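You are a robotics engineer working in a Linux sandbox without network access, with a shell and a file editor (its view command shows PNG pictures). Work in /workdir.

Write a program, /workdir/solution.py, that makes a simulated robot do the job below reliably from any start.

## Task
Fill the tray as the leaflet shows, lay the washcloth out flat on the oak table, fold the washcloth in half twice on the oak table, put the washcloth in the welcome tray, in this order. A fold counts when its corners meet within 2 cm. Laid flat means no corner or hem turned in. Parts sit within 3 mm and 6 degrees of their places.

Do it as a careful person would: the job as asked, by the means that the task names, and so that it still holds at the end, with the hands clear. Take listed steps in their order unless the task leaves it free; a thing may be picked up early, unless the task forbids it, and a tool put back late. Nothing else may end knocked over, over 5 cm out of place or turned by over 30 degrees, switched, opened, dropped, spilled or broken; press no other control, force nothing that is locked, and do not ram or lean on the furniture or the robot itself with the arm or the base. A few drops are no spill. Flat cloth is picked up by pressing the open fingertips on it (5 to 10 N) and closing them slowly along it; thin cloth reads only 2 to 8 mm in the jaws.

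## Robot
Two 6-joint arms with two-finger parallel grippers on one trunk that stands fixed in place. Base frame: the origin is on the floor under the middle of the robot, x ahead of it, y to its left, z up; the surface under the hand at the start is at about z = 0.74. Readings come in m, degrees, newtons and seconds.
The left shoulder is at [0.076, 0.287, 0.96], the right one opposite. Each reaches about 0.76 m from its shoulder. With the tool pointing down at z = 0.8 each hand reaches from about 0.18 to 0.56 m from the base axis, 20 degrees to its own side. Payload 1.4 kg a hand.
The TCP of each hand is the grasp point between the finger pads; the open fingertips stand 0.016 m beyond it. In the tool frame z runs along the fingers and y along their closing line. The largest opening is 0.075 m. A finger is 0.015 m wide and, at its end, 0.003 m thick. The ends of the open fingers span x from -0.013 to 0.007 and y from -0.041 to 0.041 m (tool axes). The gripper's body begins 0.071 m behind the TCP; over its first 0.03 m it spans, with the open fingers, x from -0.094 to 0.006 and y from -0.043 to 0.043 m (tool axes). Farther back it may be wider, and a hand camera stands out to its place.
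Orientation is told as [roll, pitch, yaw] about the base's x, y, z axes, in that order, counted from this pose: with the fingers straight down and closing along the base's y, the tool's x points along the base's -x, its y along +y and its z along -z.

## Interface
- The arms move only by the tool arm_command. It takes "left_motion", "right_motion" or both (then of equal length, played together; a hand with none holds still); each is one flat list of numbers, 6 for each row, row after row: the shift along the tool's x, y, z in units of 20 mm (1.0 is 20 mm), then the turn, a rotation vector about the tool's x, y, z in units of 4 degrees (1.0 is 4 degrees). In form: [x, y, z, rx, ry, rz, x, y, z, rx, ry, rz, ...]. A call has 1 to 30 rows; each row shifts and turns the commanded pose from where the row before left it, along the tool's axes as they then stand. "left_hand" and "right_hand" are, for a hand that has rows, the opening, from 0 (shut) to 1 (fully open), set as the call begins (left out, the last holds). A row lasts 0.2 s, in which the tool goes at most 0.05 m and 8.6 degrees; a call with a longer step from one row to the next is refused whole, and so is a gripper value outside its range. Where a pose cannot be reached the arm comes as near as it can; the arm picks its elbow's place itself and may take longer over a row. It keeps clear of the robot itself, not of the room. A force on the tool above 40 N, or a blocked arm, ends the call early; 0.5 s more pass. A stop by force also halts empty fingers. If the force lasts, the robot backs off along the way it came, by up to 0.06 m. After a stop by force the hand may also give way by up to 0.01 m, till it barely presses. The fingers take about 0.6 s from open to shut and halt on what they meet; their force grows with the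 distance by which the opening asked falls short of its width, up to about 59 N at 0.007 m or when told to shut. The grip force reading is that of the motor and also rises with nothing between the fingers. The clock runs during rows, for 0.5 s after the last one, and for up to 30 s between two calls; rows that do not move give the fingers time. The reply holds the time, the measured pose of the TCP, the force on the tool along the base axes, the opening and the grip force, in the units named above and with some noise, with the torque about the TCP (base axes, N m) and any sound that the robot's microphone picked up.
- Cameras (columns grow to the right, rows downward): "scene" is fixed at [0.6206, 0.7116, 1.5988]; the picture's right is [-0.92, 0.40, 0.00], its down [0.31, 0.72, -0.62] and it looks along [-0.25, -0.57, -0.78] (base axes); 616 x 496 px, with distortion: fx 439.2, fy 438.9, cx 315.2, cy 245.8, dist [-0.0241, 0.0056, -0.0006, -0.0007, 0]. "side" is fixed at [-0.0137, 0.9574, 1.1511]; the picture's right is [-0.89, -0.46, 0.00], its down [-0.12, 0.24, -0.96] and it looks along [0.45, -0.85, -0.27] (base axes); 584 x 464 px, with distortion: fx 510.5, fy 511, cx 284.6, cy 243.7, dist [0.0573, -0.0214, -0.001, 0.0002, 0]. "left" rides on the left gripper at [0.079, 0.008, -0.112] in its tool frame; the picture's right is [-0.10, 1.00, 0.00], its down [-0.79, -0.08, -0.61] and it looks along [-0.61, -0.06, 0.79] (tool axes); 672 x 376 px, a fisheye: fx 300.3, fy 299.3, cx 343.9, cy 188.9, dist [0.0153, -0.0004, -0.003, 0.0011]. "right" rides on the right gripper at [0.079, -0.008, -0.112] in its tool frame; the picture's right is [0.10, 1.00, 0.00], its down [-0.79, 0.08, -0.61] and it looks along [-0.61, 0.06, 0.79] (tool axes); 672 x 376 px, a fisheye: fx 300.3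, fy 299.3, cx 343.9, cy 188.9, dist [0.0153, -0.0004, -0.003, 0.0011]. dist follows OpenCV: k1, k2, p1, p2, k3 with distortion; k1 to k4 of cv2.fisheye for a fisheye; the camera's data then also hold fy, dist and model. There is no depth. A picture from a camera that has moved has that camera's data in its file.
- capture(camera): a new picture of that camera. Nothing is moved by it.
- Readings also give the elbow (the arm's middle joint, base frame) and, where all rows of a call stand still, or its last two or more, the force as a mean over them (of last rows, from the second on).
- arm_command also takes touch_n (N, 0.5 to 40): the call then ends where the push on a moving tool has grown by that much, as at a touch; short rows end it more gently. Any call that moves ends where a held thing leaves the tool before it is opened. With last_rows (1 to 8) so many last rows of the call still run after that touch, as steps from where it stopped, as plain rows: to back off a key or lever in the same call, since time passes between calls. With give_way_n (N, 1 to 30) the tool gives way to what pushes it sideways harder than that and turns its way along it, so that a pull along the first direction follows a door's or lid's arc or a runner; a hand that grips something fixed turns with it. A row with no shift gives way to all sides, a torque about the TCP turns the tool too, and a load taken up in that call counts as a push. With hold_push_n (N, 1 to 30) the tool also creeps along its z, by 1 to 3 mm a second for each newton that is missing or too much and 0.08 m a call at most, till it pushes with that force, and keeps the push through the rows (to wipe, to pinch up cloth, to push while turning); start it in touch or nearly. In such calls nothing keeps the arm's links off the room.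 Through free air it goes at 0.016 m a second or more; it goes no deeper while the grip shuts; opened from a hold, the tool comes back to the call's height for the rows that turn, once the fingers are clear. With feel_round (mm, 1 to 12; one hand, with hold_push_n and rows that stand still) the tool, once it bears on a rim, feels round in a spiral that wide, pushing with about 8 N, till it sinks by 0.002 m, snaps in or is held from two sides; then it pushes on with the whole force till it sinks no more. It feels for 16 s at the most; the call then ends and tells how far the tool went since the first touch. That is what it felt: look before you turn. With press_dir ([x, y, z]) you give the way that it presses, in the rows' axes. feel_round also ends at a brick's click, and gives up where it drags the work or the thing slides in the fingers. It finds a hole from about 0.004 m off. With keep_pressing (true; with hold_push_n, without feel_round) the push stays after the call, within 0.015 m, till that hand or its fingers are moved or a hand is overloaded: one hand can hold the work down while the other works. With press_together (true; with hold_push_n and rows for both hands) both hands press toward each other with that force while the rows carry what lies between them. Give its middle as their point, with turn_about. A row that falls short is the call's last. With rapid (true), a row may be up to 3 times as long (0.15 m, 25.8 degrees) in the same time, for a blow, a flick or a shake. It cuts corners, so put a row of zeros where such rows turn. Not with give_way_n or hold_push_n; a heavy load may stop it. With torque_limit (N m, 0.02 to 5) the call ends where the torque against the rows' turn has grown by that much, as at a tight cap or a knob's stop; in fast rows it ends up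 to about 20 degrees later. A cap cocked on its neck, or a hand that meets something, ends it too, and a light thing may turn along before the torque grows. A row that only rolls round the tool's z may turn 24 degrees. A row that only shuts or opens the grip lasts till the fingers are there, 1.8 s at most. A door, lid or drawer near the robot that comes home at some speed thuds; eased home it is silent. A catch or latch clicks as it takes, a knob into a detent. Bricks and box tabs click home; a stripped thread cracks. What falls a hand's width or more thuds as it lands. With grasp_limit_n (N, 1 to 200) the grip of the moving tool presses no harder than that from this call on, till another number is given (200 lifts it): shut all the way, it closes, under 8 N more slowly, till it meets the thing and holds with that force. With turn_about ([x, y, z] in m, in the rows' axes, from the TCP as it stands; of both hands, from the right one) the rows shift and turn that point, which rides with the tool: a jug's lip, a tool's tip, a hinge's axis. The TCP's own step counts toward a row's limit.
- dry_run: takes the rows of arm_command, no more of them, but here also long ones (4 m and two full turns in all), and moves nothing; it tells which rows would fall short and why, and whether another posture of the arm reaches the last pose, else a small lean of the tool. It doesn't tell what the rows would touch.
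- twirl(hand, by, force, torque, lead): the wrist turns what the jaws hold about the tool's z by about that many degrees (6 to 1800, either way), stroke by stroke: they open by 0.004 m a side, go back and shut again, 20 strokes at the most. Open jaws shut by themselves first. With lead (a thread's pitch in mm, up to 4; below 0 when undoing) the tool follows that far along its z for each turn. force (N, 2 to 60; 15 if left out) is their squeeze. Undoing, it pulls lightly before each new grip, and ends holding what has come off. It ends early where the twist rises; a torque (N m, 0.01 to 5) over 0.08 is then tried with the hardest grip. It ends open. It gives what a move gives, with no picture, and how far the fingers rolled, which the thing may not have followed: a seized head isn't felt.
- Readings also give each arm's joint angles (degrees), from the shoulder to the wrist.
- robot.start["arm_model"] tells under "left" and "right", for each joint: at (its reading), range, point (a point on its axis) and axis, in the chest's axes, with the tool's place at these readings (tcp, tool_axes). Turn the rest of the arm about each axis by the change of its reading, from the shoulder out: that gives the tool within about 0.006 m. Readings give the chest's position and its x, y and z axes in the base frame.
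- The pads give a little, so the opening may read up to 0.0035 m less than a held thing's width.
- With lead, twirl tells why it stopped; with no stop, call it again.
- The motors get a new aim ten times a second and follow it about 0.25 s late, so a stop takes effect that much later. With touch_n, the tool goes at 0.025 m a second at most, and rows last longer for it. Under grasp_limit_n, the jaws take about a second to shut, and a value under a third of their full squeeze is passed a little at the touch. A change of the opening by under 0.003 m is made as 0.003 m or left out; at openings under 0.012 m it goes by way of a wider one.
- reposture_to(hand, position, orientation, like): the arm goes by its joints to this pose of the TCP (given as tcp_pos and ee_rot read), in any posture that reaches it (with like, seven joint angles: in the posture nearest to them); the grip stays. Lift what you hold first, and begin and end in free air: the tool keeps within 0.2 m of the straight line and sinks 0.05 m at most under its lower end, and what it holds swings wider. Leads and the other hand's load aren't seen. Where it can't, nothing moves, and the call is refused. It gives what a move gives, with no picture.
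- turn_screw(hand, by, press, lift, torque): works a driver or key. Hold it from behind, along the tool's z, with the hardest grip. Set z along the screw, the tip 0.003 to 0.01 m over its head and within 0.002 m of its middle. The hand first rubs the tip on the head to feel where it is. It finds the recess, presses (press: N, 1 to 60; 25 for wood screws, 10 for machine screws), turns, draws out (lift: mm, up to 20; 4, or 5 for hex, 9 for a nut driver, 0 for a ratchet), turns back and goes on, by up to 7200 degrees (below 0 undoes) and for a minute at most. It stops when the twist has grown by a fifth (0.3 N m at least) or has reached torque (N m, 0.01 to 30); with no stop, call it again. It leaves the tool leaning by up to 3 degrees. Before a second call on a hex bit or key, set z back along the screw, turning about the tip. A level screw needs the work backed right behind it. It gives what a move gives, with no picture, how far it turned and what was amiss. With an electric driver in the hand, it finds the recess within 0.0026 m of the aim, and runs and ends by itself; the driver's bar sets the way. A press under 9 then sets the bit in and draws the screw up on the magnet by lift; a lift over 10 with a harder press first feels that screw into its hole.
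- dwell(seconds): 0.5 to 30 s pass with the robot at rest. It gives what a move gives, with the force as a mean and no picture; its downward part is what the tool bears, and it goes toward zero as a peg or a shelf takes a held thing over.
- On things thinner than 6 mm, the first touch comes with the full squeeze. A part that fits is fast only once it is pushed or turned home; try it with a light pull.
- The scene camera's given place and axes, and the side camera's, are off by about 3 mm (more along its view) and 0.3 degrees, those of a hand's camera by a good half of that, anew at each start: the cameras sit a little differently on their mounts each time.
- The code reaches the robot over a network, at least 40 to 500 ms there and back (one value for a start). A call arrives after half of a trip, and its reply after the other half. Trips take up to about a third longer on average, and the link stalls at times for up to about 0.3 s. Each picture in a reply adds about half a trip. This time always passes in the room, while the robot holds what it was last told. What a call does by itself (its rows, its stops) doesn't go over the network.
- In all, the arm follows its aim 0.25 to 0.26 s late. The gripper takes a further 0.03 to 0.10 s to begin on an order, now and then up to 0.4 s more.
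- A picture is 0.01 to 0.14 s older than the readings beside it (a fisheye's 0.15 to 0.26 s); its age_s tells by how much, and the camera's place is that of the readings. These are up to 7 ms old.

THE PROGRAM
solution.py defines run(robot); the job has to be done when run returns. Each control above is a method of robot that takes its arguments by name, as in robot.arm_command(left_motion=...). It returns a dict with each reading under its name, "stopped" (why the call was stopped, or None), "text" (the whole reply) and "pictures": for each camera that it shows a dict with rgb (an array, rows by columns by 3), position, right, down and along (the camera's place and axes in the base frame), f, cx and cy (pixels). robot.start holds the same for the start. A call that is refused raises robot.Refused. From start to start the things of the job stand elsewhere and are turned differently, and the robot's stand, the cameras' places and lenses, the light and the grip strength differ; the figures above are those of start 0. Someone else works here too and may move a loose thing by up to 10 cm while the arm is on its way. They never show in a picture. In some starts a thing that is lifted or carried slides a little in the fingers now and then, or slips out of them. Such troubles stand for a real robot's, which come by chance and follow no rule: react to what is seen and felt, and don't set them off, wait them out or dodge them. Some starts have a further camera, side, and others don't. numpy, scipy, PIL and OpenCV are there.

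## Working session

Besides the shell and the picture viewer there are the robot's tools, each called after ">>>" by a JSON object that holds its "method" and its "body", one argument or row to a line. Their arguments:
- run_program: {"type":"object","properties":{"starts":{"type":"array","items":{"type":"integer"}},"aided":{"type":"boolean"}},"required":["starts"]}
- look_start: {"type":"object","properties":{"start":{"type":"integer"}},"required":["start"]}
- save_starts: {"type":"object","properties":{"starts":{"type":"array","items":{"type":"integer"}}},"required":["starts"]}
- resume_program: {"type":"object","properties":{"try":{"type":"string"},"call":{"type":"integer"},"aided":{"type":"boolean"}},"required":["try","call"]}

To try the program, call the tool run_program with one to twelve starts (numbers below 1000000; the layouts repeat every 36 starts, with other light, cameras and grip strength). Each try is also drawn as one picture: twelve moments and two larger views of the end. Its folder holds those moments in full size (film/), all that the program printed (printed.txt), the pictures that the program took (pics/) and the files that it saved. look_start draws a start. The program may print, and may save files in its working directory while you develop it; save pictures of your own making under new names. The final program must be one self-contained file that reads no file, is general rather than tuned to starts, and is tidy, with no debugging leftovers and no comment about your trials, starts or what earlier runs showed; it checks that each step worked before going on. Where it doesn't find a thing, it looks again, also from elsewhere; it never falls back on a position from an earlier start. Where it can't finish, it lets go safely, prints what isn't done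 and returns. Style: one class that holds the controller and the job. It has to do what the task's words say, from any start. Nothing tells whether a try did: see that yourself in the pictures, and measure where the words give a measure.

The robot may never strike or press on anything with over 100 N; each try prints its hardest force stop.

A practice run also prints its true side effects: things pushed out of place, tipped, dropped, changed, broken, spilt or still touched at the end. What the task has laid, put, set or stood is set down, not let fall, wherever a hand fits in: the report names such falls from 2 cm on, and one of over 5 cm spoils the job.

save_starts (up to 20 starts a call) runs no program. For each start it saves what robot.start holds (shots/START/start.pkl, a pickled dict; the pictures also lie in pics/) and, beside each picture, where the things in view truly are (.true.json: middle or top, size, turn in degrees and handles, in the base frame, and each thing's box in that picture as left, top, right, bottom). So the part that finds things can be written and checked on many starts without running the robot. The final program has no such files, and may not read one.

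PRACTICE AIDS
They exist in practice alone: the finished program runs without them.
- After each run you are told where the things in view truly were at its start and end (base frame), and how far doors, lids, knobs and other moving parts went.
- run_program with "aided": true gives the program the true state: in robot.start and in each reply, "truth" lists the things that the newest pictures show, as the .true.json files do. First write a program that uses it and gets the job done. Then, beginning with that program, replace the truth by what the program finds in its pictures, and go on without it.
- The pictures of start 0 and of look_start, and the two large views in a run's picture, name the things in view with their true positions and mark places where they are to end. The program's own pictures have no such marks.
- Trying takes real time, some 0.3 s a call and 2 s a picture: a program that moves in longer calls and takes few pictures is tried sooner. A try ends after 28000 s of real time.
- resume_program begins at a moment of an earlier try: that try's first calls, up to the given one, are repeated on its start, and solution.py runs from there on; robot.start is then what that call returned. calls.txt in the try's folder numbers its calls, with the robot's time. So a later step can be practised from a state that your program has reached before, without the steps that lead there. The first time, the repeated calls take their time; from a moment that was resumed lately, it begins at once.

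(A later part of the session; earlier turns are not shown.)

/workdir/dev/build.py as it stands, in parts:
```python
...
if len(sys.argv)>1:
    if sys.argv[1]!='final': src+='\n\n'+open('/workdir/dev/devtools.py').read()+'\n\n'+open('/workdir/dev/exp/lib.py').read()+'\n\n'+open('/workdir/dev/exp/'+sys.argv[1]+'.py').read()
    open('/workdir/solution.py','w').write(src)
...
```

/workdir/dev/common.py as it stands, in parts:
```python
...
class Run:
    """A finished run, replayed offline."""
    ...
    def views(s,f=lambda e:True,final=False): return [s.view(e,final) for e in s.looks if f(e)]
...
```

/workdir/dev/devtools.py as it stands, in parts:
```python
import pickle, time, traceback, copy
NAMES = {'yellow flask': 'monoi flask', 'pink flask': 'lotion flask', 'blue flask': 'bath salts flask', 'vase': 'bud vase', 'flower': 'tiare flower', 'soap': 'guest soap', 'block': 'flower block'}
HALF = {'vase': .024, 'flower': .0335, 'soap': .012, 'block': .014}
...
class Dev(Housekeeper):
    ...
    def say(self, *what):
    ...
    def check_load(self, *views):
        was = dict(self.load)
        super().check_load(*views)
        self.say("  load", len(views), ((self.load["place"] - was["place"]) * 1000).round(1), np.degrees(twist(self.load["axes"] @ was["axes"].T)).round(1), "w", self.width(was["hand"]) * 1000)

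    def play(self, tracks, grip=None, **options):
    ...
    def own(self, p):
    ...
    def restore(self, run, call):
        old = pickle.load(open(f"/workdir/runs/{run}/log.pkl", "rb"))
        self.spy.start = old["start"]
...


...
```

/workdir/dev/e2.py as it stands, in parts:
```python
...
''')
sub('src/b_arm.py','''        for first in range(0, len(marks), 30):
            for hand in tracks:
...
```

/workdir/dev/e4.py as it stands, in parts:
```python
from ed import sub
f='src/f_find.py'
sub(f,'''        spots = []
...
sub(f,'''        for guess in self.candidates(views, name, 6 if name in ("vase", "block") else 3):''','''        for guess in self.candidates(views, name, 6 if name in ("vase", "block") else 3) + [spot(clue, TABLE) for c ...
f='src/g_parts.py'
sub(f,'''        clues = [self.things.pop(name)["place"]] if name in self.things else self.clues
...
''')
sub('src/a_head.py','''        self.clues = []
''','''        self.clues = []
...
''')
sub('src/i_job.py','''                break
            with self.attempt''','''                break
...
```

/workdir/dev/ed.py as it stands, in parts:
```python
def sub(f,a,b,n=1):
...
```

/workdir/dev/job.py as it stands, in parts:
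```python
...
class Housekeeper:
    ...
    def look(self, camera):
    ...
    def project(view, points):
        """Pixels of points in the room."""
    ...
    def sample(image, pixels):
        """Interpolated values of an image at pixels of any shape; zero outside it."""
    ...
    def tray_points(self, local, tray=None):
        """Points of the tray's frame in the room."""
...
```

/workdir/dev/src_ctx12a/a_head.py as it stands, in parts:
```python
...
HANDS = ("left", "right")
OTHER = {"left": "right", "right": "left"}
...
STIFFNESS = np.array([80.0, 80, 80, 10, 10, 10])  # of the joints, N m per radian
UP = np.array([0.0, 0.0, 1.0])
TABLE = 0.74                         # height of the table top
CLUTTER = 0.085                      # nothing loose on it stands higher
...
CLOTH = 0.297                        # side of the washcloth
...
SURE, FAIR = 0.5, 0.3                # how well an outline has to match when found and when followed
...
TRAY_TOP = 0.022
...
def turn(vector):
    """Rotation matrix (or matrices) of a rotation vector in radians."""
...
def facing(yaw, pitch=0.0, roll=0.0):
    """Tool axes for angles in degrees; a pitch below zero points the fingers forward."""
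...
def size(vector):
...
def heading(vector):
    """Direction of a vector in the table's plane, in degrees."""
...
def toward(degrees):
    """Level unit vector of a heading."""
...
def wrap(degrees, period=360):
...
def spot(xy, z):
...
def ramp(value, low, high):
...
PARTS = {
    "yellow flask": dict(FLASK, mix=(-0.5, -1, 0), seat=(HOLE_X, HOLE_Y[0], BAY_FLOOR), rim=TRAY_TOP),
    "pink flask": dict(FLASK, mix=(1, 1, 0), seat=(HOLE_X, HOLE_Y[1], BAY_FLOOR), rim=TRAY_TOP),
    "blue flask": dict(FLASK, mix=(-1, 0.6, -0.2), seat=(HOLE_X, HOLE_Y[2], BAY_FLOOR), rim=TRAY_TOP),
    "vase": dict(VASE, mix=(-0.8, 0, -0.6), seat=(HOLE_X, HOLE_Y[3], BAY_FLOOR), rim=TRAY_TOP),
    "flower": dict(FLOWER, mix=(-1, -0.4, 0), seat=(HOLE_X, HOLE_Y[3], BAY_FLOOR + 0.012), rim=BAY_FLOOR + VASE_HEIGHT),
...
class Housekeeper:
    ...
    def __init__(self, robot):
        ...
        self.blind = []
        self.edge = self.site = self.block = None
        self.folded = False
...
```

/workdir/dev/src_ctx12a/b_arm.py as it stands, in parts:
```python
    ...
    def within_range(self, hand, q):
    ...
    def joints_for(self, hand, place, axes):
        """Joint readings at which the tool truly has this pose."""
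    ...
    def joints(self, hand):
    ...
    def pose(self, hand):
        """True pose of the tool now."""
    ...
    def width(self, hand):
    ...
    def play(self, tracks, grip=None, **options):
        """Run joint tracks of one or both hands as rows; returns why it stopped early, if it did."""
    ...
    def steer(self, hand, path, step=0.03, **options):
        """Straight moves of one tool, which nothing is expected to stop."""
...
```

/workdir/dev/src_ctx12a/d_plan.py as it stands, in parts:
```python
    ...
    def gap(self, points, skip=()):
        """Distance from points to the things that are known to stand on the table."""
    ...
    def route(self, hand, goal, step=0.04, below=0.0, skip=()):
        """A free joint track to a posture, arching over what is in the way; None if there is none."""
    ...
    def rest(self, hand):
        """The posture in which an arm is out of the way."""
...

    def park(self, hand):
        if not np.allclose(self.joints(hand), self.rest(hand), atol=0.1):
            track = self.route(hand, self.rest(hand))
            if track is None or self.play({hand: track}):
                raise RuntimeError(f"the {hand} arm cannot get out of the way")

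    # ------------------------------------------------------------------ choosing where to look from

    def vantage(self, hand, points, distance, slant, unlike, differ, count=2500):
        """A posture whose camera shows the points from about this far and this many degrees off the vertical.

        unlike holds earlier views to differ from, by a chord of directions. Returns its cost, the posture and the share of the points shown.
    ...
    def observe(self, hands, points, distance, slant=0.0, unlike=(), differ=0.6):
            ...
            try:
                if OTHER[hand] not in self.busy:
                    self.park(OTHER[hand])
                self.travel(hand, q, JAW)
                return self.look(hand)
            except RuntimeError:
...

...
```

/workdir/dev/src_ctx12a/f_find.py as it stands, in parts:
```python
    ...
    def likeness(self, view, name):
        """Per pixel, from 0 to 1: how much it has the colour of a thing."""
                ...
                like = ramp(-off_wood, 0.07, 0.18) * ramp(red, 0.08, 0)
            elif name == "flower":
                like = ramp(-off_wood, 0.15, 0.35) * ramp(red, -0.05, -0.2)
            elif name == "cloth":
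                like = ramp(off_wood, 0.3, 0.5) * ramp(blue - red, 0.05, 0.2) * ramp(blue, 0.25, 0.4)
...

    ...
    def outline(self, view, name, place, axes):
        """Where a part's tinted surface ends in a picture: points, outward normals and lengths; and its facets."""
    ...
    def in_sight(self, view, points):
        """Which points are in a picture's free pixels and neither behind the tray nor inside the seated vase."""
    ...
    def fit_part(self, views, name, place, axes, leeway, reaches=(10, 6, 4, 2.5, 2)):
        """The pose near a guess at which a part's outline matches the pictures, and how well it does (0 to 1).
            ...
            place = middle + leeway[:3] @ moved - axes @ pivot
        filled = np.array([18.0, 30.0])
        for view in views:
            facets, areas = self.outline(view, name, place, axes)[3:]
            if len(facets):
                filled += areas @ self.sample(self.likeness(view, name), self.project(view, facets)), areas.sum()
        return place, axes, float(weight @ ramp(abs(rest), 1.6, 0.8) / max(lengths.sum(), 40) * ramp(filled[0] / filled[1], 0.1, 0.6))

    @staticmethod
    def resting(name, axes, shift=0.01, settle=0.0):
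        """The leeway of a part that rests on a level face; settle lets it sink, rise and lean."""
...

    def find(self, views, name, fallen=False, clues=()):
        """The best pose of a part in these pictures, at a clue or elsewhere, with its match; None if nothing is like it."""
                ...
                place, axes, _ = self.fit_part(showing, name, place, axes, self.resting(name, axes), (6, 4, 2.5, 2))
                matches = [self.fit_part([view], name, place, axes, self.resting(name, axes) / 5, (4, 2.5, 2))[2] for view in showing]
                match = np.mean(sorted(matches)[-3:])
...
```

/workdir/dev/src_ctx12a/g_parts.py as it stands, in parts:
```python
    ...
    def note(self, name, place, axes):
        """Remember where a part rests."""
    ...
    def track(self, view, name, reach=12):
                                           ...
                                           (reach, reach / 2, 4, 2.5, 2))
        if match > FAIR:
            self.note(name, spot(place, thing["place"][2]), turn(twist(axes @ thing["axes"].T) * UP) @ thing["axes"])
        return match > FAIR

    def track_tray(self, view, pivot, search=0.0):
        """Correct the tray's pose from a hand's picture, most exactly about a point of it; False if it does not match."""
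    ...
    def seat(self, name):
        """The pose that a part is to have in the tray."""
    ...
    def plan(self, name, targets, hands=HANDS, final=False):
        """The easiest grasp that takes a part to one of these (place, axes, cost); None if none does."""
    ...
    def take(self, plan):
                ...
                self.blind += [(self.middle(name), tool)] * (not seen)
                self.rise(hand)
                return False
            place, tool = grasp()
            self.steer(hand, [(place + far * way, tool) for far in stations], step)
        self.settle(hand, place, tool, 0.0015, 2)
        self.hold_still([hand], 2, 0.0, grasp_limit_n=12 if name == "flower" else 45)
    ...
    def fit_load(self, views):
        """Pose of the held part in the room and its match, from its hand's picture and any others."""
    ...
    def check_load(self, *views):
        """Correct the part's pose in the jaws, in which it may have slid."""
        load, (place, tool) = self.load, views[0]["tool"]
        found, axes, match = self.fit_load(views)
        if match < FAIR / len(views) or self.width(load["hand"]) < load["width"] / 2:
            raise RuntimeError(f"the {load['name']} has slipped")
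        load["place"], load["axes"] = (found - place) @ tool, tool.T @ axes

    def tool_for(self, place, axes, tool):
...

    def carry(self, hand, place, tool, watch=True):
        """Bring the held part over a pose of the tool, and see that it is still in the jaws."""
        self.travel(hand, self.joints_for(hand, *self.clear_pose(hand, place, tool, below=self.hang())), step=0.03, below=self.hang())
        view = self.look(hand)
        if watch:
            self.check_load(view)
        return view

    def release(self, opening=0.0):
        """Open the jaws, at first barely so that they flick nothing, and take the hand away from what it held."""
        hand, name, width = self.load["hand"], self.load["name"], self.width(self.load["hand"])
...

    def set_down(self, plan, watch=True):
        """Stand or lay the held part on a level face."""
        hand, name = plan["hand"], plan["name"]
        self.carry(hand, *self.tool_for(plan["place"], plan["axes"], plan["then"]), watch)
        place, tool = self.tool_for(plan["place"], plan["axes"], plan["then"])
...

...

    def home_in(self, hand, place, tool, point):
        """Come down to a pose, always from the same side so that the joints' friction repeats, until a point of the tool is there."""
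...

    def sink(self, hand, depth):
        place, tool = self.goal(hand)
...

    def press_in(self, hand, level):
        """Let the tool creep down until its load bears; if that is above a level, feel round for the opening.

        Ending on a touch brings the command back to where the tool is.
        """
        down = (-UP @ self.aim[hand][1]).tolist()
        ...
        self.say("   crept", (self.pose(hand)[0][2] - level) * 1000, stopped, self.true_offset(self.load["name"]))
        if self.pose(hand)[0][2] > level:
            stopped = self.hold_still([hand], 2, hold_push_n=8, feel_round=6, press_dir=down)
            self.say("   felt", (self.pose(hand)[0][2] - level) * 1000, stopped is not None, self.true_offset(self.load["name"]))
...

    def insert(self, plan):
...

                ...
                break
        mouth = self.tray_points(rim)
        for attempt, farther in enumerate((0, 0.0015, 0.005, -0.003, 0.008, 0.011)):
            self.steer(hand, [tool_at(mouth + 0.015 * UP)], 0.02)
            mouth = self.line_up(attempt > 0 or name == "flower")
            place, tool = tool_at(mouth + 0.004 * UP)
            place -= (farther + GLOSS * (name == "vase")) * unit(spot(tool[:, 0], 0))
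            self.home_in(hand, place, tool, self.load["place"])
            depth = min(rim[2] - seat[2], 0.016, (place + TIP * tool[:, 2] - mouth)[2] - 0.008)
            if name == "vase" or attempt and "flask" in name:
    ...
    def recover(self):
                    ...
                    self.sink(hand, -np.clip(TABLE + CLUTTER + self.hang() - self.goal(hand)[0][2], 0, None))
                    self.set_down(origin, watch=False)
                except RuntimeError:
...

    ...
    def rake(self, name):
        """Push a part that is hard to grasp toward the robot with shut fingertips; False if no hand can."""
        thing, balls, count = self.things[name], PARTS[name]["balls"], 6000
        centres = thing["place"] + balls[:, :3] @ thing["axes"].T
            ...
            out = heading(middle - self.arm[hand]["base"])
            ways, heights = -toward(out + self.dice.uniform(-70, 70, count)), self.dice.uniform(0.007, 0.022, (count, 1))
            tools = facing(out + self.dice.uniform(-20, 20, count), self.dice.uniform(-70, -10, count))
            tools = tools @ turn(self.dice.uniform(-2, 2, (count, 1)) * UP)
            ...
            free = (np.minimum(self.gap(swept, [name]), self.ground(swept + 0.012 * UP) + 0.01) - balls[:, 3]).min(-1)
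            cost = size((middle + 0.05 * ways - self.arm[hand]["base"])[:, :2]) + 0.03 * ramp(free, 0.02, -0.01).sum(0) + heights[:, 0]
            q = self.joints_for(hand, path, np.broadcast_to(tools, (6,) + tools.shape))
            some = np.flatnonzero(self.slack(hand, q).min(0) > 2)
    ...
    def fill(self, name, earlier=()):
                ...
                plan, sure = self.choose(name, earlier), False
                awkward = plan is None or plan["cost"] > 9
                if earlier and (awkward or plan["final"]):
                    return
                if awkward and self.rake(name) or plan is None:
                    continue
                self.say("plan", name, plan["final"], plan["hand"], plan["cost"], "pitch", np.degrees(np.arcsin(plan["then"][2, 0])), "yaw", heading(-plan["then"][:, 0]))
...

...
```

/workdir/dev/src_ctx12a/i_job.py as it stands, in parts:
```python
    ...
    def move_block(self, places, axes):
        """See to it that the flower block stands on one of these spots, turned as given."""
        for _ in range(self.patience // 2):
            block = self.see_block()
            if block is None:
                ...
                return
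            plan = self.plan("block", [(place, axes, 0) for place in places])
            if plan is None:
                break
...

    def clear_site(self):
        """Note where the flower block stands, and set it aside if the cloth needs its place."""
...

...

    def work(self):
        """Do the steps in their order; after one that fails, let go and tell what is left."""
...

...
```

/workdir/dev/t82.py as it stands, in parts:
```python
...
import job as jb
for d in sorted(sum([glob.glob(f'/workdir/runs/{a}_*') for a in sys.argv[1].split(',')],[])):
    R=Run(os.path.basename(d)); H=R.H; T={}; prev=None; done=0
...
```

```bash
cd /workdir/dev; python3 - <<'E'
from ed import sub
g='src/g_parts.py'
sub('src/a_head.py','''UP = np.array([0.0, 0.0, 1.0])
''','''RUN_UP = np.radians([1, 1.6, 1.8, -3.4, 1, 1])     # how far they all turn on the last stretch to an exact pose
UP = np.array([0.0, 0.0, 1.0])
''')
s=open(g).read()
a=s.index('    def home_in('); b=s.index('    def sink(')
s=s[:a]+'''    def approach(self, hand, place, tool):
        """Come down to a pose with each joint turning the same way as ever, so that its friction and its play repeat."""
        q = self.joints_for(hand, place - 0.0035 * UP, tool)
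        if self.play({hand: self.within_range(hand, q - np.outer((1, 1, 0.6, 0.25, 0), RUN_UP))}):
            raise RuntimeError(f"the {hand} arm was stopped over the tray")

    def home_in(self, hand, place, tool, point):
        """Approach a pose again and again, until a point of the tool is read to be there."""
        aim = place
        for gain in (0.9, 0.6, 0.5, 0.5, 0.5, 0):
            self.approach(hand, aim, tool)
            there, axes = self.pose(hand)
            miss = place + tool @ point - there - axes @ point
            self.say("   miss", miss * 1000)
            if size(miss[:2]) < 0.0008 and abs(miss[2]) < 0.0025:
                return
            aim = aim + gain * miss

'''+s[b:]
open(g,'w').write(s)
sub(g,'''        """Let the tool creep down until its load bears; if that is above a level, feel round for the opening.

        Ending on a touch brings the command back to where the tool is.
''','''        """Let the tool creep down until its load bears; if that is above a level, feel round for the opening.

        A tool that points far forward cannot feel, as its wrist gives. Ending on a touch brings the command back to the tool.
''')
sub(g,'''        if self.pose(hand)[0][2] > level:
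''','''        if self.pose(hand)[0][2] > level and -down[2] < -0.85:
''')
sub(g,'''        if self.pose(hand)[0][2] > level and -down[2] < -0.85:
''','''        if self.pose(hand)[0][2] > level and down[2] > 0.85:
''')
sub(g,'''        mouth = self.tray_points(rim)
        for attempt, farther in enumerate((0, 0.0015, 0.005, -0.003, 0.008, 0.011)):
            self.steer(hand, [tool_at(mouth + 0.015 * UP)], 0.02)
            mouth''','''        mouth = self.tray_points(rim)
        for attempt, farther in enumerate(np.array([0, 0.0015, 0.005, -0.003, 0.008, -0.006]) * (0.4 if name == "flower" else 1)):
            self.steer(hand, [tool_at(mouth + 0.03 * UP)], 0.02)
            self.approach(hand, *tool_at(mouth + 0.015 * UP))
            mouth''')
sub(g,'''            depth = min(rim[2] - seat[2], 0.016, (place''','''            depth = min(rim[2] - seat[2], 0.01 if name == "flower" else 0.016, (place''')
# lenient check while carrying
sub(g,'''    def carry(self, hand, place, tool, watch=True):''','''    def carry(self, hand, place, tool):''')
sub(g,'''        if watch:
            self.check_load(view)
        return view
''','''        self.check_load(view)
        return view
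''')
sub(g,'''        """Correct the part's pose in the jaws, in which it may have slid."""
        load, (place, tool) = self.load, views[0]["tool"]
        found, axes, match = self.fit_load(views)
        if match < FAIR / len(views) or self.width(load["hand"]) < load["width"] / 2:
            raise RuntimeError(f"the {load['name']} has slipped")
        load["place"], load["axes"] = (found - place) @ tool, tool.T @ axes
''','''        """Correct the part's pose in the jaws, in which it may have slid; False if the pictures do not show it well enough."""
        load, (place, tool) = self.load, views[0]["tool"]
        if self.width(load["hand"]) < load["width"] / 2:
            raise RuntimeError(f"the {load['name']} has slipped from the jaws")
        found, axes, match = self.fit_load(views)
        if match > FAIR / len(views):
            load["place"], load["axes"] = (found - place) @ tool, tool.T @ axes
        return match > FAIR / len(views)
''')
sub(g,'''    def set_down(self, plan, watch=True):''','''    def set_down(self, plan):''')
sub(g,'''plan["axes"], plan["then"]), watch)''','''plan["axes"], plan["then"]))''')
sub(g,'''self.set_down(origin, watch=False)''','''self.set_down(origin)''')
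sub(g,'''        view = self.look(hand)
        self.check_load(view)
        self.track_tray(view, spot(PARTS[name]["seat"], TRAY_TOP))
        mouth = self.mouth(view, name)
        if mouth is None:
            raise RuntimeError(f"the place of the {name} is not to be seen")
''','''        view = self.look(hand)
        self.track_tray(view, spot(PARTS[name]["seat"], TRAY_TOP))
        mouth = self.mouth(view, name)
        if mouth is None or not self.check_load(view):
            raise RuntimeError(f"the {name} and its place are not to be made out")
''')
sub('devtools.py','''        super().check_load(*views)
''','''        ok = super().check_load(*views)
''')
sub('devtools.py','''"w", self.width(was["hand"]) * 1000)
''','''"w", self.width(was["hand"]) * 1000, "" if ok else "POOR")
        return ok
''')
# rake in any direction
sub(g,'''        """Push a part that is hard to grasp toward the robot with shut fingertips; False if no hand can."""''','''        """Push a part that is hard to grasp into easier reach with shut fingertips; False if no hand can."""''')
sub(g,'''            ways, heights = -toward(out + self.dice.uniform(-70, 70, count)), self.dice.uniform(0.007, 0.022, (count, 1))
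            tools = facing(out + self.dice.uniform(-20, 20, count), self.dice.uniform(-70, -10, count))''','''            ways, heights = toward(self.dice.uniform(0, 360, count)), self.dice.uniform(0.007, 0.022, (count, 1))
            tools = facing(out + self.dice.uniform(-20, 20, count), self.dice.uniform(-70, 20, count))''')
sub(g,'''PARTS[name]["balls"], 6000''','''PARTS[name]["balls"], 15000''')
sub(g,'''            cost = size((middle + 0.05 * ways - self.arm[hand]["base"])[:, :2]) + 0.03 * ramp(free, 0.02, -0.01).sum(0) + heights[:, 0]
''','''            cost = abs(size((middle + 0.05 * ways - self.arm[hand]["base"])[:, :2]) - 0.35) + 0.03 * ramp(free, 0.02, -0.01).sum(0) + heights[:, 0]
''')
sub(g,'''        self.rise(hand)
        return True

    def fill(''','''        self.rise(hand)
        self.see_block()
        return True

    def fill(''')
sub(g,'''                awkward = plan is None or plan["cost"] > 9
''','''                awkward = plan is None or plan["cost"] > (9 - 0.7 * attempt if attempt < 6 else 5)
''')
sub(g,'''                if awkward and self.rake(name) or plan is None:
''','''                if awkward and (self.unblock(name) or self.rake(name)) or plan is None:
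''')
sub(g,'''                awkward = plan is None or plan["cost"] > (9 - 0.7 * attempt if attempt < 6 else 5)
''','''                awkward = plan is None or plan["cost"] > max(9 - attempt, 6)
''')
j='src/i_job.py'
s=open(j).read()
a=s.index('    def clear_site('); b=s.index('    def work(')
s=s[:a]+'''    def set_block_aside(self):
        """Take the flower block to a free spot by the tray, having noted where it belongs."""
        self.home = self.home or self.things["block"]
        spots = self.tray_points([[0.21, 0.04, 0], [0.21, -0.04, 0], [0.1, -0.165, 0], [0, -0.165, 0], [-0.1, -0.165, 0]])
        self.move_block(spots[self.gap(spots, ["block"]) > 0.045], self.home["axes"])

    def unblock(self, name):
        """Set the flower block aside, once only, if it stands close by a part; False if it does not."""
        if self.home or not self.see_block() or size((self.middle("block") - self.middle(name))[:2]) > 0.09:
            return False
        self.set_block_aside()
        return True

    def clear_site(self):
        """Note where the flower block stands, and set it aside if the cloth needs its place."""
        block = self.see_block()
        self.home = self.home or block
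        if block and block["place"][0] - self.site[0] < CLOTH / 2 + 0.033 and abs(block["place"][1] - self.site[1]) < CLOTH / 2 + 0.06:
            self.set_block_aside()

    def tidy_up(self):
        """Put the flower block back, see that the tray is still filled, and take the hands away."""
        try:
            if self.home:
                self.move_block(self.home["place"][None], self.home["axes"])
        finally:
            self.check_tray()
            for hand in HANDS:
                self.park(hand)

'''+s[b:]
s=s.replace('''            plan = self.plan("block", [(place, axes, 0) for place in places])
''','''            plan = self.plan("block", [(place, axes, 0) for place in places])
''')
s=s.replace('''        for _ in range(self.patience // 2):
            block = self.see_block()''','''        for _ in range(self.patience // 2 if len(places) else 0):
            block = self.see_block()''')
open(j,'w').write(s)
sub('src/b_arm.py','self.edge = self.site = self.block = None','self.edge = self.site = self.home = None')
d='src/d_plan.py'
s=open(d).read()
a=s.index('    def park('); b=s.index('    # ------------------------------------------------------------------ choosing')
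s=s[:a]+'''    def park(self, hand):
        """Take an arm out of the way; the other one goes first if it bars the way and is free."""
        if np.allclose(self.joints(hand), self.rest(hand), atol=0.1):
            return
        for arm in [hand] + [OTHER[hand], hand] * (OTHER[hand] not in self.busy):
            track = self.route(arm, self.rest(arm))
            if track is not None and not self.play({arm: track}) and arm == hand:
                return
        raise RuntimeError(f"the {hand} arm cannot get out of the way")

'''+s[b:]
open(d,'w').write(s)
sub(d,'''            try:
                if OTHER[hand] not in self.busy:
                    self.park(OTHER[hand])
                self.travel''','''            if OTHER[hand] not in self.busy:
                self.park(OTHER[hand])
            try:
                self.travel''')
f='src/f_find.py'
sub(f,'''        filled = np.array([18.0, 30.0])
        for view in views:
            facets, areas = self.outline(view, name, place, axes)[3:]
            if len(facets):
                filled += areas @ self.sample(self.likeness(view, name), self.project(view, facets)), areas.sum()
        return place, axes, float(weight @ ramp(abs(rest), 1.6, 0.8) / max(lengths.sum(), 40) * ramp(filled[0] / filled[1], 0.1, 0.6))
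''','''        alike, whole = self.coverage(views, name, place, axes) + (18, 30)
        return place, axes, float(weight @ ramp(abs(rest), 1.6, 0.8) / max(lengths.sum(), 40) * ramp(alike / whole, 0.1, 0.6))

    def coverage(self, views, name, place, axes):
        """How many of the pixels that a part would cover have its colour, and how many it would cover."""
        counts = np.zeros(2)
        for view in views:
            facets, areas = self.outline(view, name, place, axes)[3:]
            if len(facets):
                counts += areas @ self.sample(self.likeness(view, name), self.project(view, facets)), areas.sum()
        return counts
''')
sub(f,'''    def find(self, views, name''','''    def head_end(self, views, place, axes):
        """The flower's pose, turned end for end if it then accounts for more of the green in the pictures."""
        middle, swing = place + 0.0335 * axes[:, 2], turn(np.pi * (UP if abs(axes[2, 2]) < 0.9 else axes[:, 0]))
        other, leeway = swing @ axes, self.resting("flower", axes)
        poses = [(place, axes)] + [self.fit_part(views, "flower", middle + swing @ (place - middle) + shift * spot(other[:, 2], 0), other, leeway)[:2]
                                   for shift in (-0.015, 0, 0.015)]
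        gains = [self.coverage(views, "flower", *pose) @ (2, -1) for pose in poses]
        return poses[np.argmax(gains)]

    def find(self, views, name''')
sub(f,'''                matches = [self.fit_part([view]''','''                if name == "flower":
                    place, axes = self.head_end(showing, place, axes)
                matches = [self.fit_part([view]''')
E
grep -n "self.block" src/*.py exp/{all,parts,blk,cloth}.py devtools.py; grep -n "busy" src/h_cloth.py; python3 build.py
cat > t84.py <<'E'
import sys,time
from common import *
import job as jb
from multiprocessing import Pool
def one(d):
    R=Run(os.path.basename(d)); H=R.H; out=[]
    groups=[]; cur=[]
    for e in R.looks:
        if e['camera'] not in jb.HANDS: continue
        if e['tag'] in('survey','search flower'):
            if cur and (cur[-1]['tag']!=e['tag'] or e['n']-cur[-1]['n']>6): groups.append(cur); cur=[]
            cur.append(e)
    groups.append(cur)
    for g in groups[:5]:
        g=g if g[0]['tag']=='survey' else g[:3]
        T={}
        for e in R.log:
            if e['n']<=g[-1]['n']: T.update(e.get('truth') or {})
        if 'tiare flower' not in T: continue
        t=T['tiare flower']; views=[R.view(e,g[0]['tag']=='survey') for e in g]
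        H.things.pop('flower',None); res=[]
        c=R.own(t['centre'])
        for use in (0,1):
            H.dice=np.random.default_rng(3)
            if not use: H.head_end=lambda v,p,a:(p,a)
            else: del H.head_end
            f=H.find(views,'flower',g[0]['tag']!='survey',[c] if g[0]['tag']!='survey' else [])
            if f is None: res.append('none'); continue
            p,a,m=f; res.append(f"{np.linalg.norm((p+.0335*a[:,2]-c)[:2])*1000:.0f}mm h{jb.wrap(jb.heading(a[:,2])-t['yaw']):.0f} t{np.degrees(np.arccos(a[2,2])):.0f}/{t['tilt']} m{m:.2f}")
        out.append(f"{os.path.basename(d)[:3]}_{d.split('start')[1]}@{g[0]['n']} "+(res[0] if res[0]==res[1] else ' => '.join(res)))
    return out
ds=[d for d in sorted(sum([glob.glob(f'/workdir/runs/{a}_*') for a in sys.argv[1].split(',')],[])) if os.path.exists(d+'/log.pkl')]
with Pool(4) as p:
    for o in p.imap(one,ds): print(*o,sep=' | ')
E
nproc; time python3 t84.py 042,045,046
```

```text
src/a_head.py:172:        self.edge = self.site = self.block = None
195:                self.busy.add(hand)
197:            self.busy.clear()
2
042_10@3 1mm h-84 t75/75 m0.80 | 042_10@39 0mm h-86 t75/75 m0.83
042_20@3 1mm h-94 t75/75 m0.70
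042_21@3 6mm h-86 t75/75 m0.62 | 042_21@62 3mm h-86 t75/75 m0.66
042_27@3 0mm h-86 t75/75 m0.95 | 042_27@250 126mm h83 t75/0 m0.23 | 042_27@797 382mm h140 t75/0 m0.05 | 042_27@853 33mm h-19 t75/7 m0.39 | 042_27@911 3mm h29 t0/0 m0.34
042_28@3 703mm h-165 t75/75 m0.29 | 042_28@39 1mm h-85 t75/75 m0.76 | 042_28@51 4mm h-85 t75/75 m0.90
042_3@3 2mm h111 t75/75 m0.98
042_30@3 2mm h-89 t75/75 m0.82 | 042_30@75 1mm h-46 t75/75 m0.97
042_32@3 2mm h-71 t0/0 m0.91
042_35@3 1mm h-106 t75/75 m0.81
042_4@3 1mm h-94 t75/75 m0.98
042_5@3 6mm h74 t75/75 m0.53 | 042_5@57 1mm h-94 t75/75 m0.99 | 042_5@584 206mm h-179 t75/47 m0.53 | 042_5@667 156mm h-36 t75/47 m0.49 | 042_5@736 8mm h-107 t75/47 m0.61
042_6@3 1mm h-87 t75/75 m0.82 | 042_6@55 2mm h-88 t75/75 m0.82 | 042_6@79 0mm h101 t75/75 m0.70 | 042_6@106 5mm h-86 t75/75 m0.86
045_20@3 3mm h144 t75/75 m0.48 | 045_20@40 1mm h-94 t75/75 m0.98
045_27@3 1mm h-86 t75/75 m0.95 | 045_27@218 8mm h-86 t75/75 m0.96 | 045_27@261 29mm h4 t0/6 m0.19
045_28@3 405mm h-26 t75/75 m0.34 | 045_28@39 1mm h-85 t75/75 m0.74 | 045_28@51 2mm h-85 t75/75 m0.83 | 045_28@79 3mm h109 t75/75 m0.95 | 045_28@230 6mm h108 t75/75 m0.94
045_3@3 2mm h110 t75/75 m0.97
045_35@3 2mm h-104 t75/75 m0.67 | 045_35@184 3mm h-104 t75/75 m0.87 | 045_35@221 1mm h-105 t75/75 m0.98 | 045_35@237 7mm h-105 t75/75 m0.91 | 045_35@261 1mm h-105 t75/75 m0.91
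045_5@3 7mm h-92 t75/75 m0.85 | 045_5@236 6mm h-94 t75/75 m0.97 | 045_5@270 6mm h-94 t75/75 m0.97 | 045_5@304 4mm h-94 t75/75 m0.99 | 045_5@337 4mm h-93 t75/75 m0.96
046_10@3 1mm h-86 t75/75 m0.83
046_20@3 1mm h-94 t75/75 m0.65 | 046_20@249 354mm h-53 t75/6 m0.55 | 046_20@507 5mm h168 t180/180 m0.93
046_21@3 4mm h-85 t75/75 m0.72 | 046_21@63 17mm h135 t75/75 m0.66 | 046_21@344 60mm h12 t180/180 m0.59 | 046_21@367 3mm h149 t0/180 m0.58 | 046_21@387 4mm h130 t0/180 m0.73
046_27@3 1mm h-87 t75/75 m0.82
046_28@3 705mm h-162 t75/75 m0.30 | 046_28@39 1mm h-85 t75/75 m0.74 | 046_28@169 4mm h-86 t75/75 m0.89 | 046_28@196 3mm h-84 t75/75 m0.88 | 046_28@222 5mm h-74 t75/75 m0.96
046_5@3 31mm h73 t75/75 m0.56 | 046_5@84 11mm h81 t75/75 m0.91 | 046_5@107 2mm h-94 t75/75 m0.98 | 046_5@130 9mm h82 t75/75 m0.90 | 046_5@152 3mm h-94 t75/75 m0.97Traceback (most recent call last):
  File "<stdin>", line 163, in <module>
  File "/workdir/dev/ed.py", line 2, in sub
    f='/workdir/dev/'+f; s=open(f).read(); assert s.count(a)>=1,(f,a[:60]); assert n==0 or s.count(a)==n,(f,a[:60],s.count(a)); open(f,'w').write(s.replace(a,b))
                                                  ^^^^^^^^^^^^^
AssertionError: ('/workdir/dev/src/b_arm.py', 'self.edge = self.site = self.block = None')

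real	2m45.781s
user	5m25.941s
sys	0m1.319s
```

```bash
cd /workdir/dev; python3 - <<'E'
from ed import sub
sub('src/a_head.py','self.edge = self.site = self.block = None','self.edge = self.site = self.home = None')
d='src/d_plan.py'
s=open(d).read()
a=s.index('    def park('); b=s.index('    # ------------------------------------------------------------------ choosing')
s=s[:a]+'''    def park(self, hand):
        """Take an arm out of the way; the other one goes first if it bars the way and is free."""
        if np.allclose(self.joints(hand), self.rest(hand), atol=0.1):
            return
        for arm in [hand] + [OTHER[hand], hand] * (OTHER[hand] not in self.busy):
            track = self.route(arm, self.rest(arm))
            if track is not None and not self.play({arm: track}) and arm == hand:
                return
        raise RuntimeError(f"the {hand} arm cannot get out of the way")

'''+s[b:]
open(d,'w').write(s)
sub(d,'''            try:
                if OTHER[hand] not in self.busy:
                    self.park(OTHER[hand])
                self.travel''','''            if OTHER[hand] not in self.busy:
                self.park(OTHER[hand])
            try:
                self.travel''')
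f='src/f_find.py'
sub(f,'''        filled = np.array([18.0, 30.0])
        for view in views:
            facets, areas = self.outline(view, name, place, axes)[3:]
            if len(facets):
                filled += areas @ self.sample(self.likeness(view, name), self.project(view, facets)), areas.sum()
        return place, axes, float(weight @ ramp(abs(rest), 1.6, 0.8) / max(lengths.sum(), 40) * ramp(filled[0] / filled[1], 0.1, 0.6))
''','''        alike, whole = self.coverage(views, name, place, axes) + (18, 30)
        return place, axes, float(weight @ ramp(abs(rest), 1.6, 0.8) / max(lengths.sum(), 40) * ramp(alike / whole, 0.1, 0.6))

    def coverage(self, views, name, place, axes):
        """How many of the pixels that a part would cover have its colour, and how many it would cover."""
        counts = np.zeros(2)
        for view in views:
            facets, areas = self.outline(view, name, place, axes)[3:]
            if len(facets):
                counts += areas @ self.sample(self.likeness(view, name), self.project(view, facets)), areas.sum()
        return counts
''')
sub(f,'''    def find(self, views, name''','''    def head_end(self, views, place, axes):
        """The flower's pose, turned end for end if it then accounts for more of the green in the pictures."""
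        middle, swing = place + 0.0335 * axes[:, 2], turn(np.pi * (UP if abs(axes[2, 2]) < 0.9 else axes[:, 0]))
        other, leeway = swing @ axes, self.resting("flower", axes)
        poses = [(place, axes)] + [self.fit_part(views, "flower", middle + swing @ (place - middle) + shift * spot(other[:, 2], 0), other, leeway)[:2]
                                   for shift in (-0.015, 0, 0.015)]
        gains = [self.coverage(views, "flower", *pose) @ (2, -1) for pose in poses]
        self.gains = np.round(gains)
        return poses[np.argmax(gains)]

    def find(self, views, name''')
sub(f,'''                matches = [self.fit_part([view]''','''                if name == "flower":
                    place, axes = self.head_end(showing, place, axes)
                matches = [self.fit_part([view]''')
sub('t84.py','''            p,a,m=f; res.append(f"''','''            p,a,m=f
            g2=''
            if use:
                sh=sorted([v for v in views if H.in_sight(v,(p+[0,0,.03])[None])[0]],key=lambda v:np.linalg.norm(v['place']-p))[:4]
                if sh: H.head_end(sh,p,a); g2=f" g{H.gains[0]:.0f}/{H.gains[1:].max():.0f}"
            res.append(f"''')
sub('t84.py','''' => '.join(res)))''','''' => '.join(res))+g2)''')
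sub('t84.py','Pool(4)','Pool(2)')
E
python3 build.py; time python3 t84.py 042,045,046
```

```text
042_10@3 1mm h-84 t75/75 m0.80 g38/-552 | 042_10@39 0mm h-86 t75/75 m0.83 g417/-36
042_20@3 1mm h-94 t75/75 m0.70 g183/90
042_21@3 6mm h-86 t75/75 m0.62 g181/-122 | 042_21@62 3mm h-86 t75/75 m0.66 g144/-168
042_27@3 0mm h-86 t75/75 m0.95 g164/-52 | 042_27@250 126mm h83 t75/0 m0.23 g-270/-324 | 042_27@797 382mm h140 t75/0 m0.05 g-303/-304 | 042_27@853 33mm h-19 t75/7 m0.39 g0/-77 | 042_27@911 3mm h29 t0/0 m0.34
042_28@3 703mm h-165 t75/75 m0.29 g12/-34 | 042_28@39 1mm h-85 t75/75 m0.76 g195/92 | 042_28@51 4mm h-85 t75/75 m0.90 g157/-31
042_3@3 2mm h111 t75/75 m0.98 g591/189
042_30@3 2mm h-89 t75/75 m0.82 g28/-618 | 042_30@75 1mm h-46 t75/75 m0.97 g527/20
042_32@3 2mm h-71 t0/0 m0.91 g96/-349
042_35@3 1mm h-106 t75/75 m0.81 g99/3
042_4@3 1mm h-94 t75/75 m0.98 g528/66
042_5@3 6mm h74 t75/75 m0.53 => 4mm h-93 t75/75 m0.90 g150/36 | 042_5@57 1mm h-94 t75/75 m0.99 g428/122 | 042_5@584 206mm h-179 t75/47 m0.53 g73/56 | 042_5@667 156mm h-36 t75/47 m0.49 => 14mm h-122 t75/47 m0.34 g-58/-74 | 042_5@736 8mm h-107 t75/47 m0.61 g391/32
042_6@3 1mm h-87 t75/75 m0.82 g280/186 | 042_6@55 2mm h-88 t75/75 m0.82 g572/142 | 042_6@79 0mm h101 t75/75 m0.70 g510/131 | 042_6@106 5mm h-86 t75/75 m0.86 g275/-51
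045_20@3 3mm h144 t75/75 m0.48 g-4/-49 | 045_20@40 1mm h-94 t75/75 m0.98 g689/59
045_27@3 1mm h-86 t75/75 m0.95 g243/270 | 045_27@218 8mm h-86 t75/75 m0.96 g672/-164 | 045_27@261 29mm h4 t0/6 m0.19 g-46/-359
045_28@3 405mm h-26 t75/75 m0.34 => 401mm h157 t75/75 m0.35 g105/19 | 045_28@39 1mm h-85 t75/75 m0.74 g161/80 | 045_28@51 2mm h-85 t75/75 m0.83 g108/-50 | 045_28@79 3mm h109 t75/75 m0.95 g284/-86 | 045_28@230 6mm h108 t75/75 m0.94 g528/147
045_3@3 2mm h110 t75/75 m0.97 g603/200
045_35@3 2mm h-104 t75/75 m0.67 g32/-15 | 045_35@184 3mm h-104 t75/75 m0.87 g389/173 | 045_35@221 1mm h-105 t75/75 m0.98 g403/211 | 045_35@237 7mm h-105 t75/75 m0.91 g368/67 | 045_35@261 1mm h-105 t75/75 m0.91 g303/54
045_5@3 7mm h-92 t75/75 m0.85 g160/56 | 045_5@236 6mm h-94 t75/75 m0.97 g329/83 | 045_5@270 6mm h-94 t75/75 m0.97 g612/151 | 045_5@304 4mm h-94 t75/75 m0.99 g566/42 | 045_5@337 4mm h-93 t75/75 m0.96 g745/82
046_10@3 1mm h-86 t75/75 m0.83 g45/-491
046_20@3 1mm h-94 t75/75 m0.65 g173/86 | 046_20@249 354mm h-53 t75/6 m0.55 => 129mm h113 t75/6 m0.53 g80/49 | 046_20@507 5mm h168 t180/180 m0.93 g548/312
046_21@3 4mm h-85 t75/75 m0.72 g165/-116 | 046_21@63 17mm h135 t75/75 m0.66 => 7mm h-46 t75/75 m0.80 g478/229 | 046_21@344 60mm h12 t180/180 m0.59 g377/183 | 046_21@367 3mm h149 t0/180 m0.58 => 3mm h-25 t180/180 m0.59 g101/-92 | 046_21@387 4mm h130 t0/180 m0.73 => 4mm h25 t180/180 m0.69 g177/81
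046_27@3 1mm h-87 t75/75 m0.82 => 1mm h-87 t75/75 m0.94 g88/-26
046_28@3 705mm h-162 t75/75 m0.30 g14/-15 | 046_28@39 1mm h-85 t75/75 m0.74 g181/83 | 046_28@169 4mm h-86 t75/75 m0.89 g242/-53 | 046_28@196 3mm h-84 t75/75 m0.88 g486/-209 | 046_28@222 5mm h-74 t75/75 m0.96 g558/217
046_5@3 31mm h73 t75/75 m0.56 => 7mm h-91 t75/75 m0.91 g-45/27 | 046_5@84 11mm h81 t75/75 m0.91 => 4mm h-94 t75/75 m0.83 g461/172 | 046_5@107 2mm h-94 t75/75 m0.98 g597/57 | 046_5@130 9mm h82 t75/75 m0.90 => 3mm h-94 t75/75 m0.83 g616/213 | 046_5@152 3mm h-94 t75/75 m0.97 g632/155
real	2m36.592s
user	4m57.750s
sys	0m1.061s
```

```bash
cd /workdir/dev; python3 - <<'E'
from ed import sub
sub('src/f_find.py','''        gains = [self.coverage(views, "flower", *pose) @ (2, -1) for pose in poses]
        self.gains = np.round(gains)
        return poses[np.argmax(gains)]
''','''        gains = np.array([self.coverage(views, "flower", *pose) @ (2, -1) for pose in poses])
        return poses[gains.argmax() if gains.max() > gains[0] + 20 else 0]
''')
sub('src/g_parts.py','''        if match > FAIR:
            self.note(name, spot(place''','''        if name == "flower" and abs(axes[2, 2]) < 0.9:
            place, axes = self.head_end([view], place, axes)
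        if match > FAIR:
            self.note(name, spot(place''')
E
python3 build.py; python3 build.py parts; cat > t85.py <<'E'
from common import *
import job as jb, time
for run in ('046_start28','045_start35'):
    R=Run(run); H=R.H
    e=[e for e in R.looks if e['tag']=='search flower' or e['tag']=='survey'][-1]; R.view(e)
    T={}
    for x in R.log[:40]: T.update(x.get('truth') or {})
    b=T['flower block']; H.note('block',R.own(b['centre'])-[0,0,.014],jb.turn([0,0,np.radians(b['yaw'])]))
    spots=H.tray_points([[0.21, 0.04, 0], [0.21, -0.04, 0], [0.1, -0.165, 0], [0, -0.165, 0], [-0.1, -0.165, 0]])
    print(H.gap(spots,['block']))
    p=H.plan('block',[(s,H.things['block']['axes'],0) for s in spots[H.gap(spots,['block'])>.045]])
    print(run,b['centre'],p and (p['hand'],p['cost'],p['place']))
E
python3 t85.py
```

```text
[0.075 0.073 0.082 0.14  0.226]
046_start28 [0.648, 0.003, 0.754] ('right', np.float64(2.095641834354096), array([ 0.586, -0.431,  0.74 ]))
[0.075 0.074 0.082 0.099 0.103]
045_start35 [0.699, 0.09, 0.754] None
```

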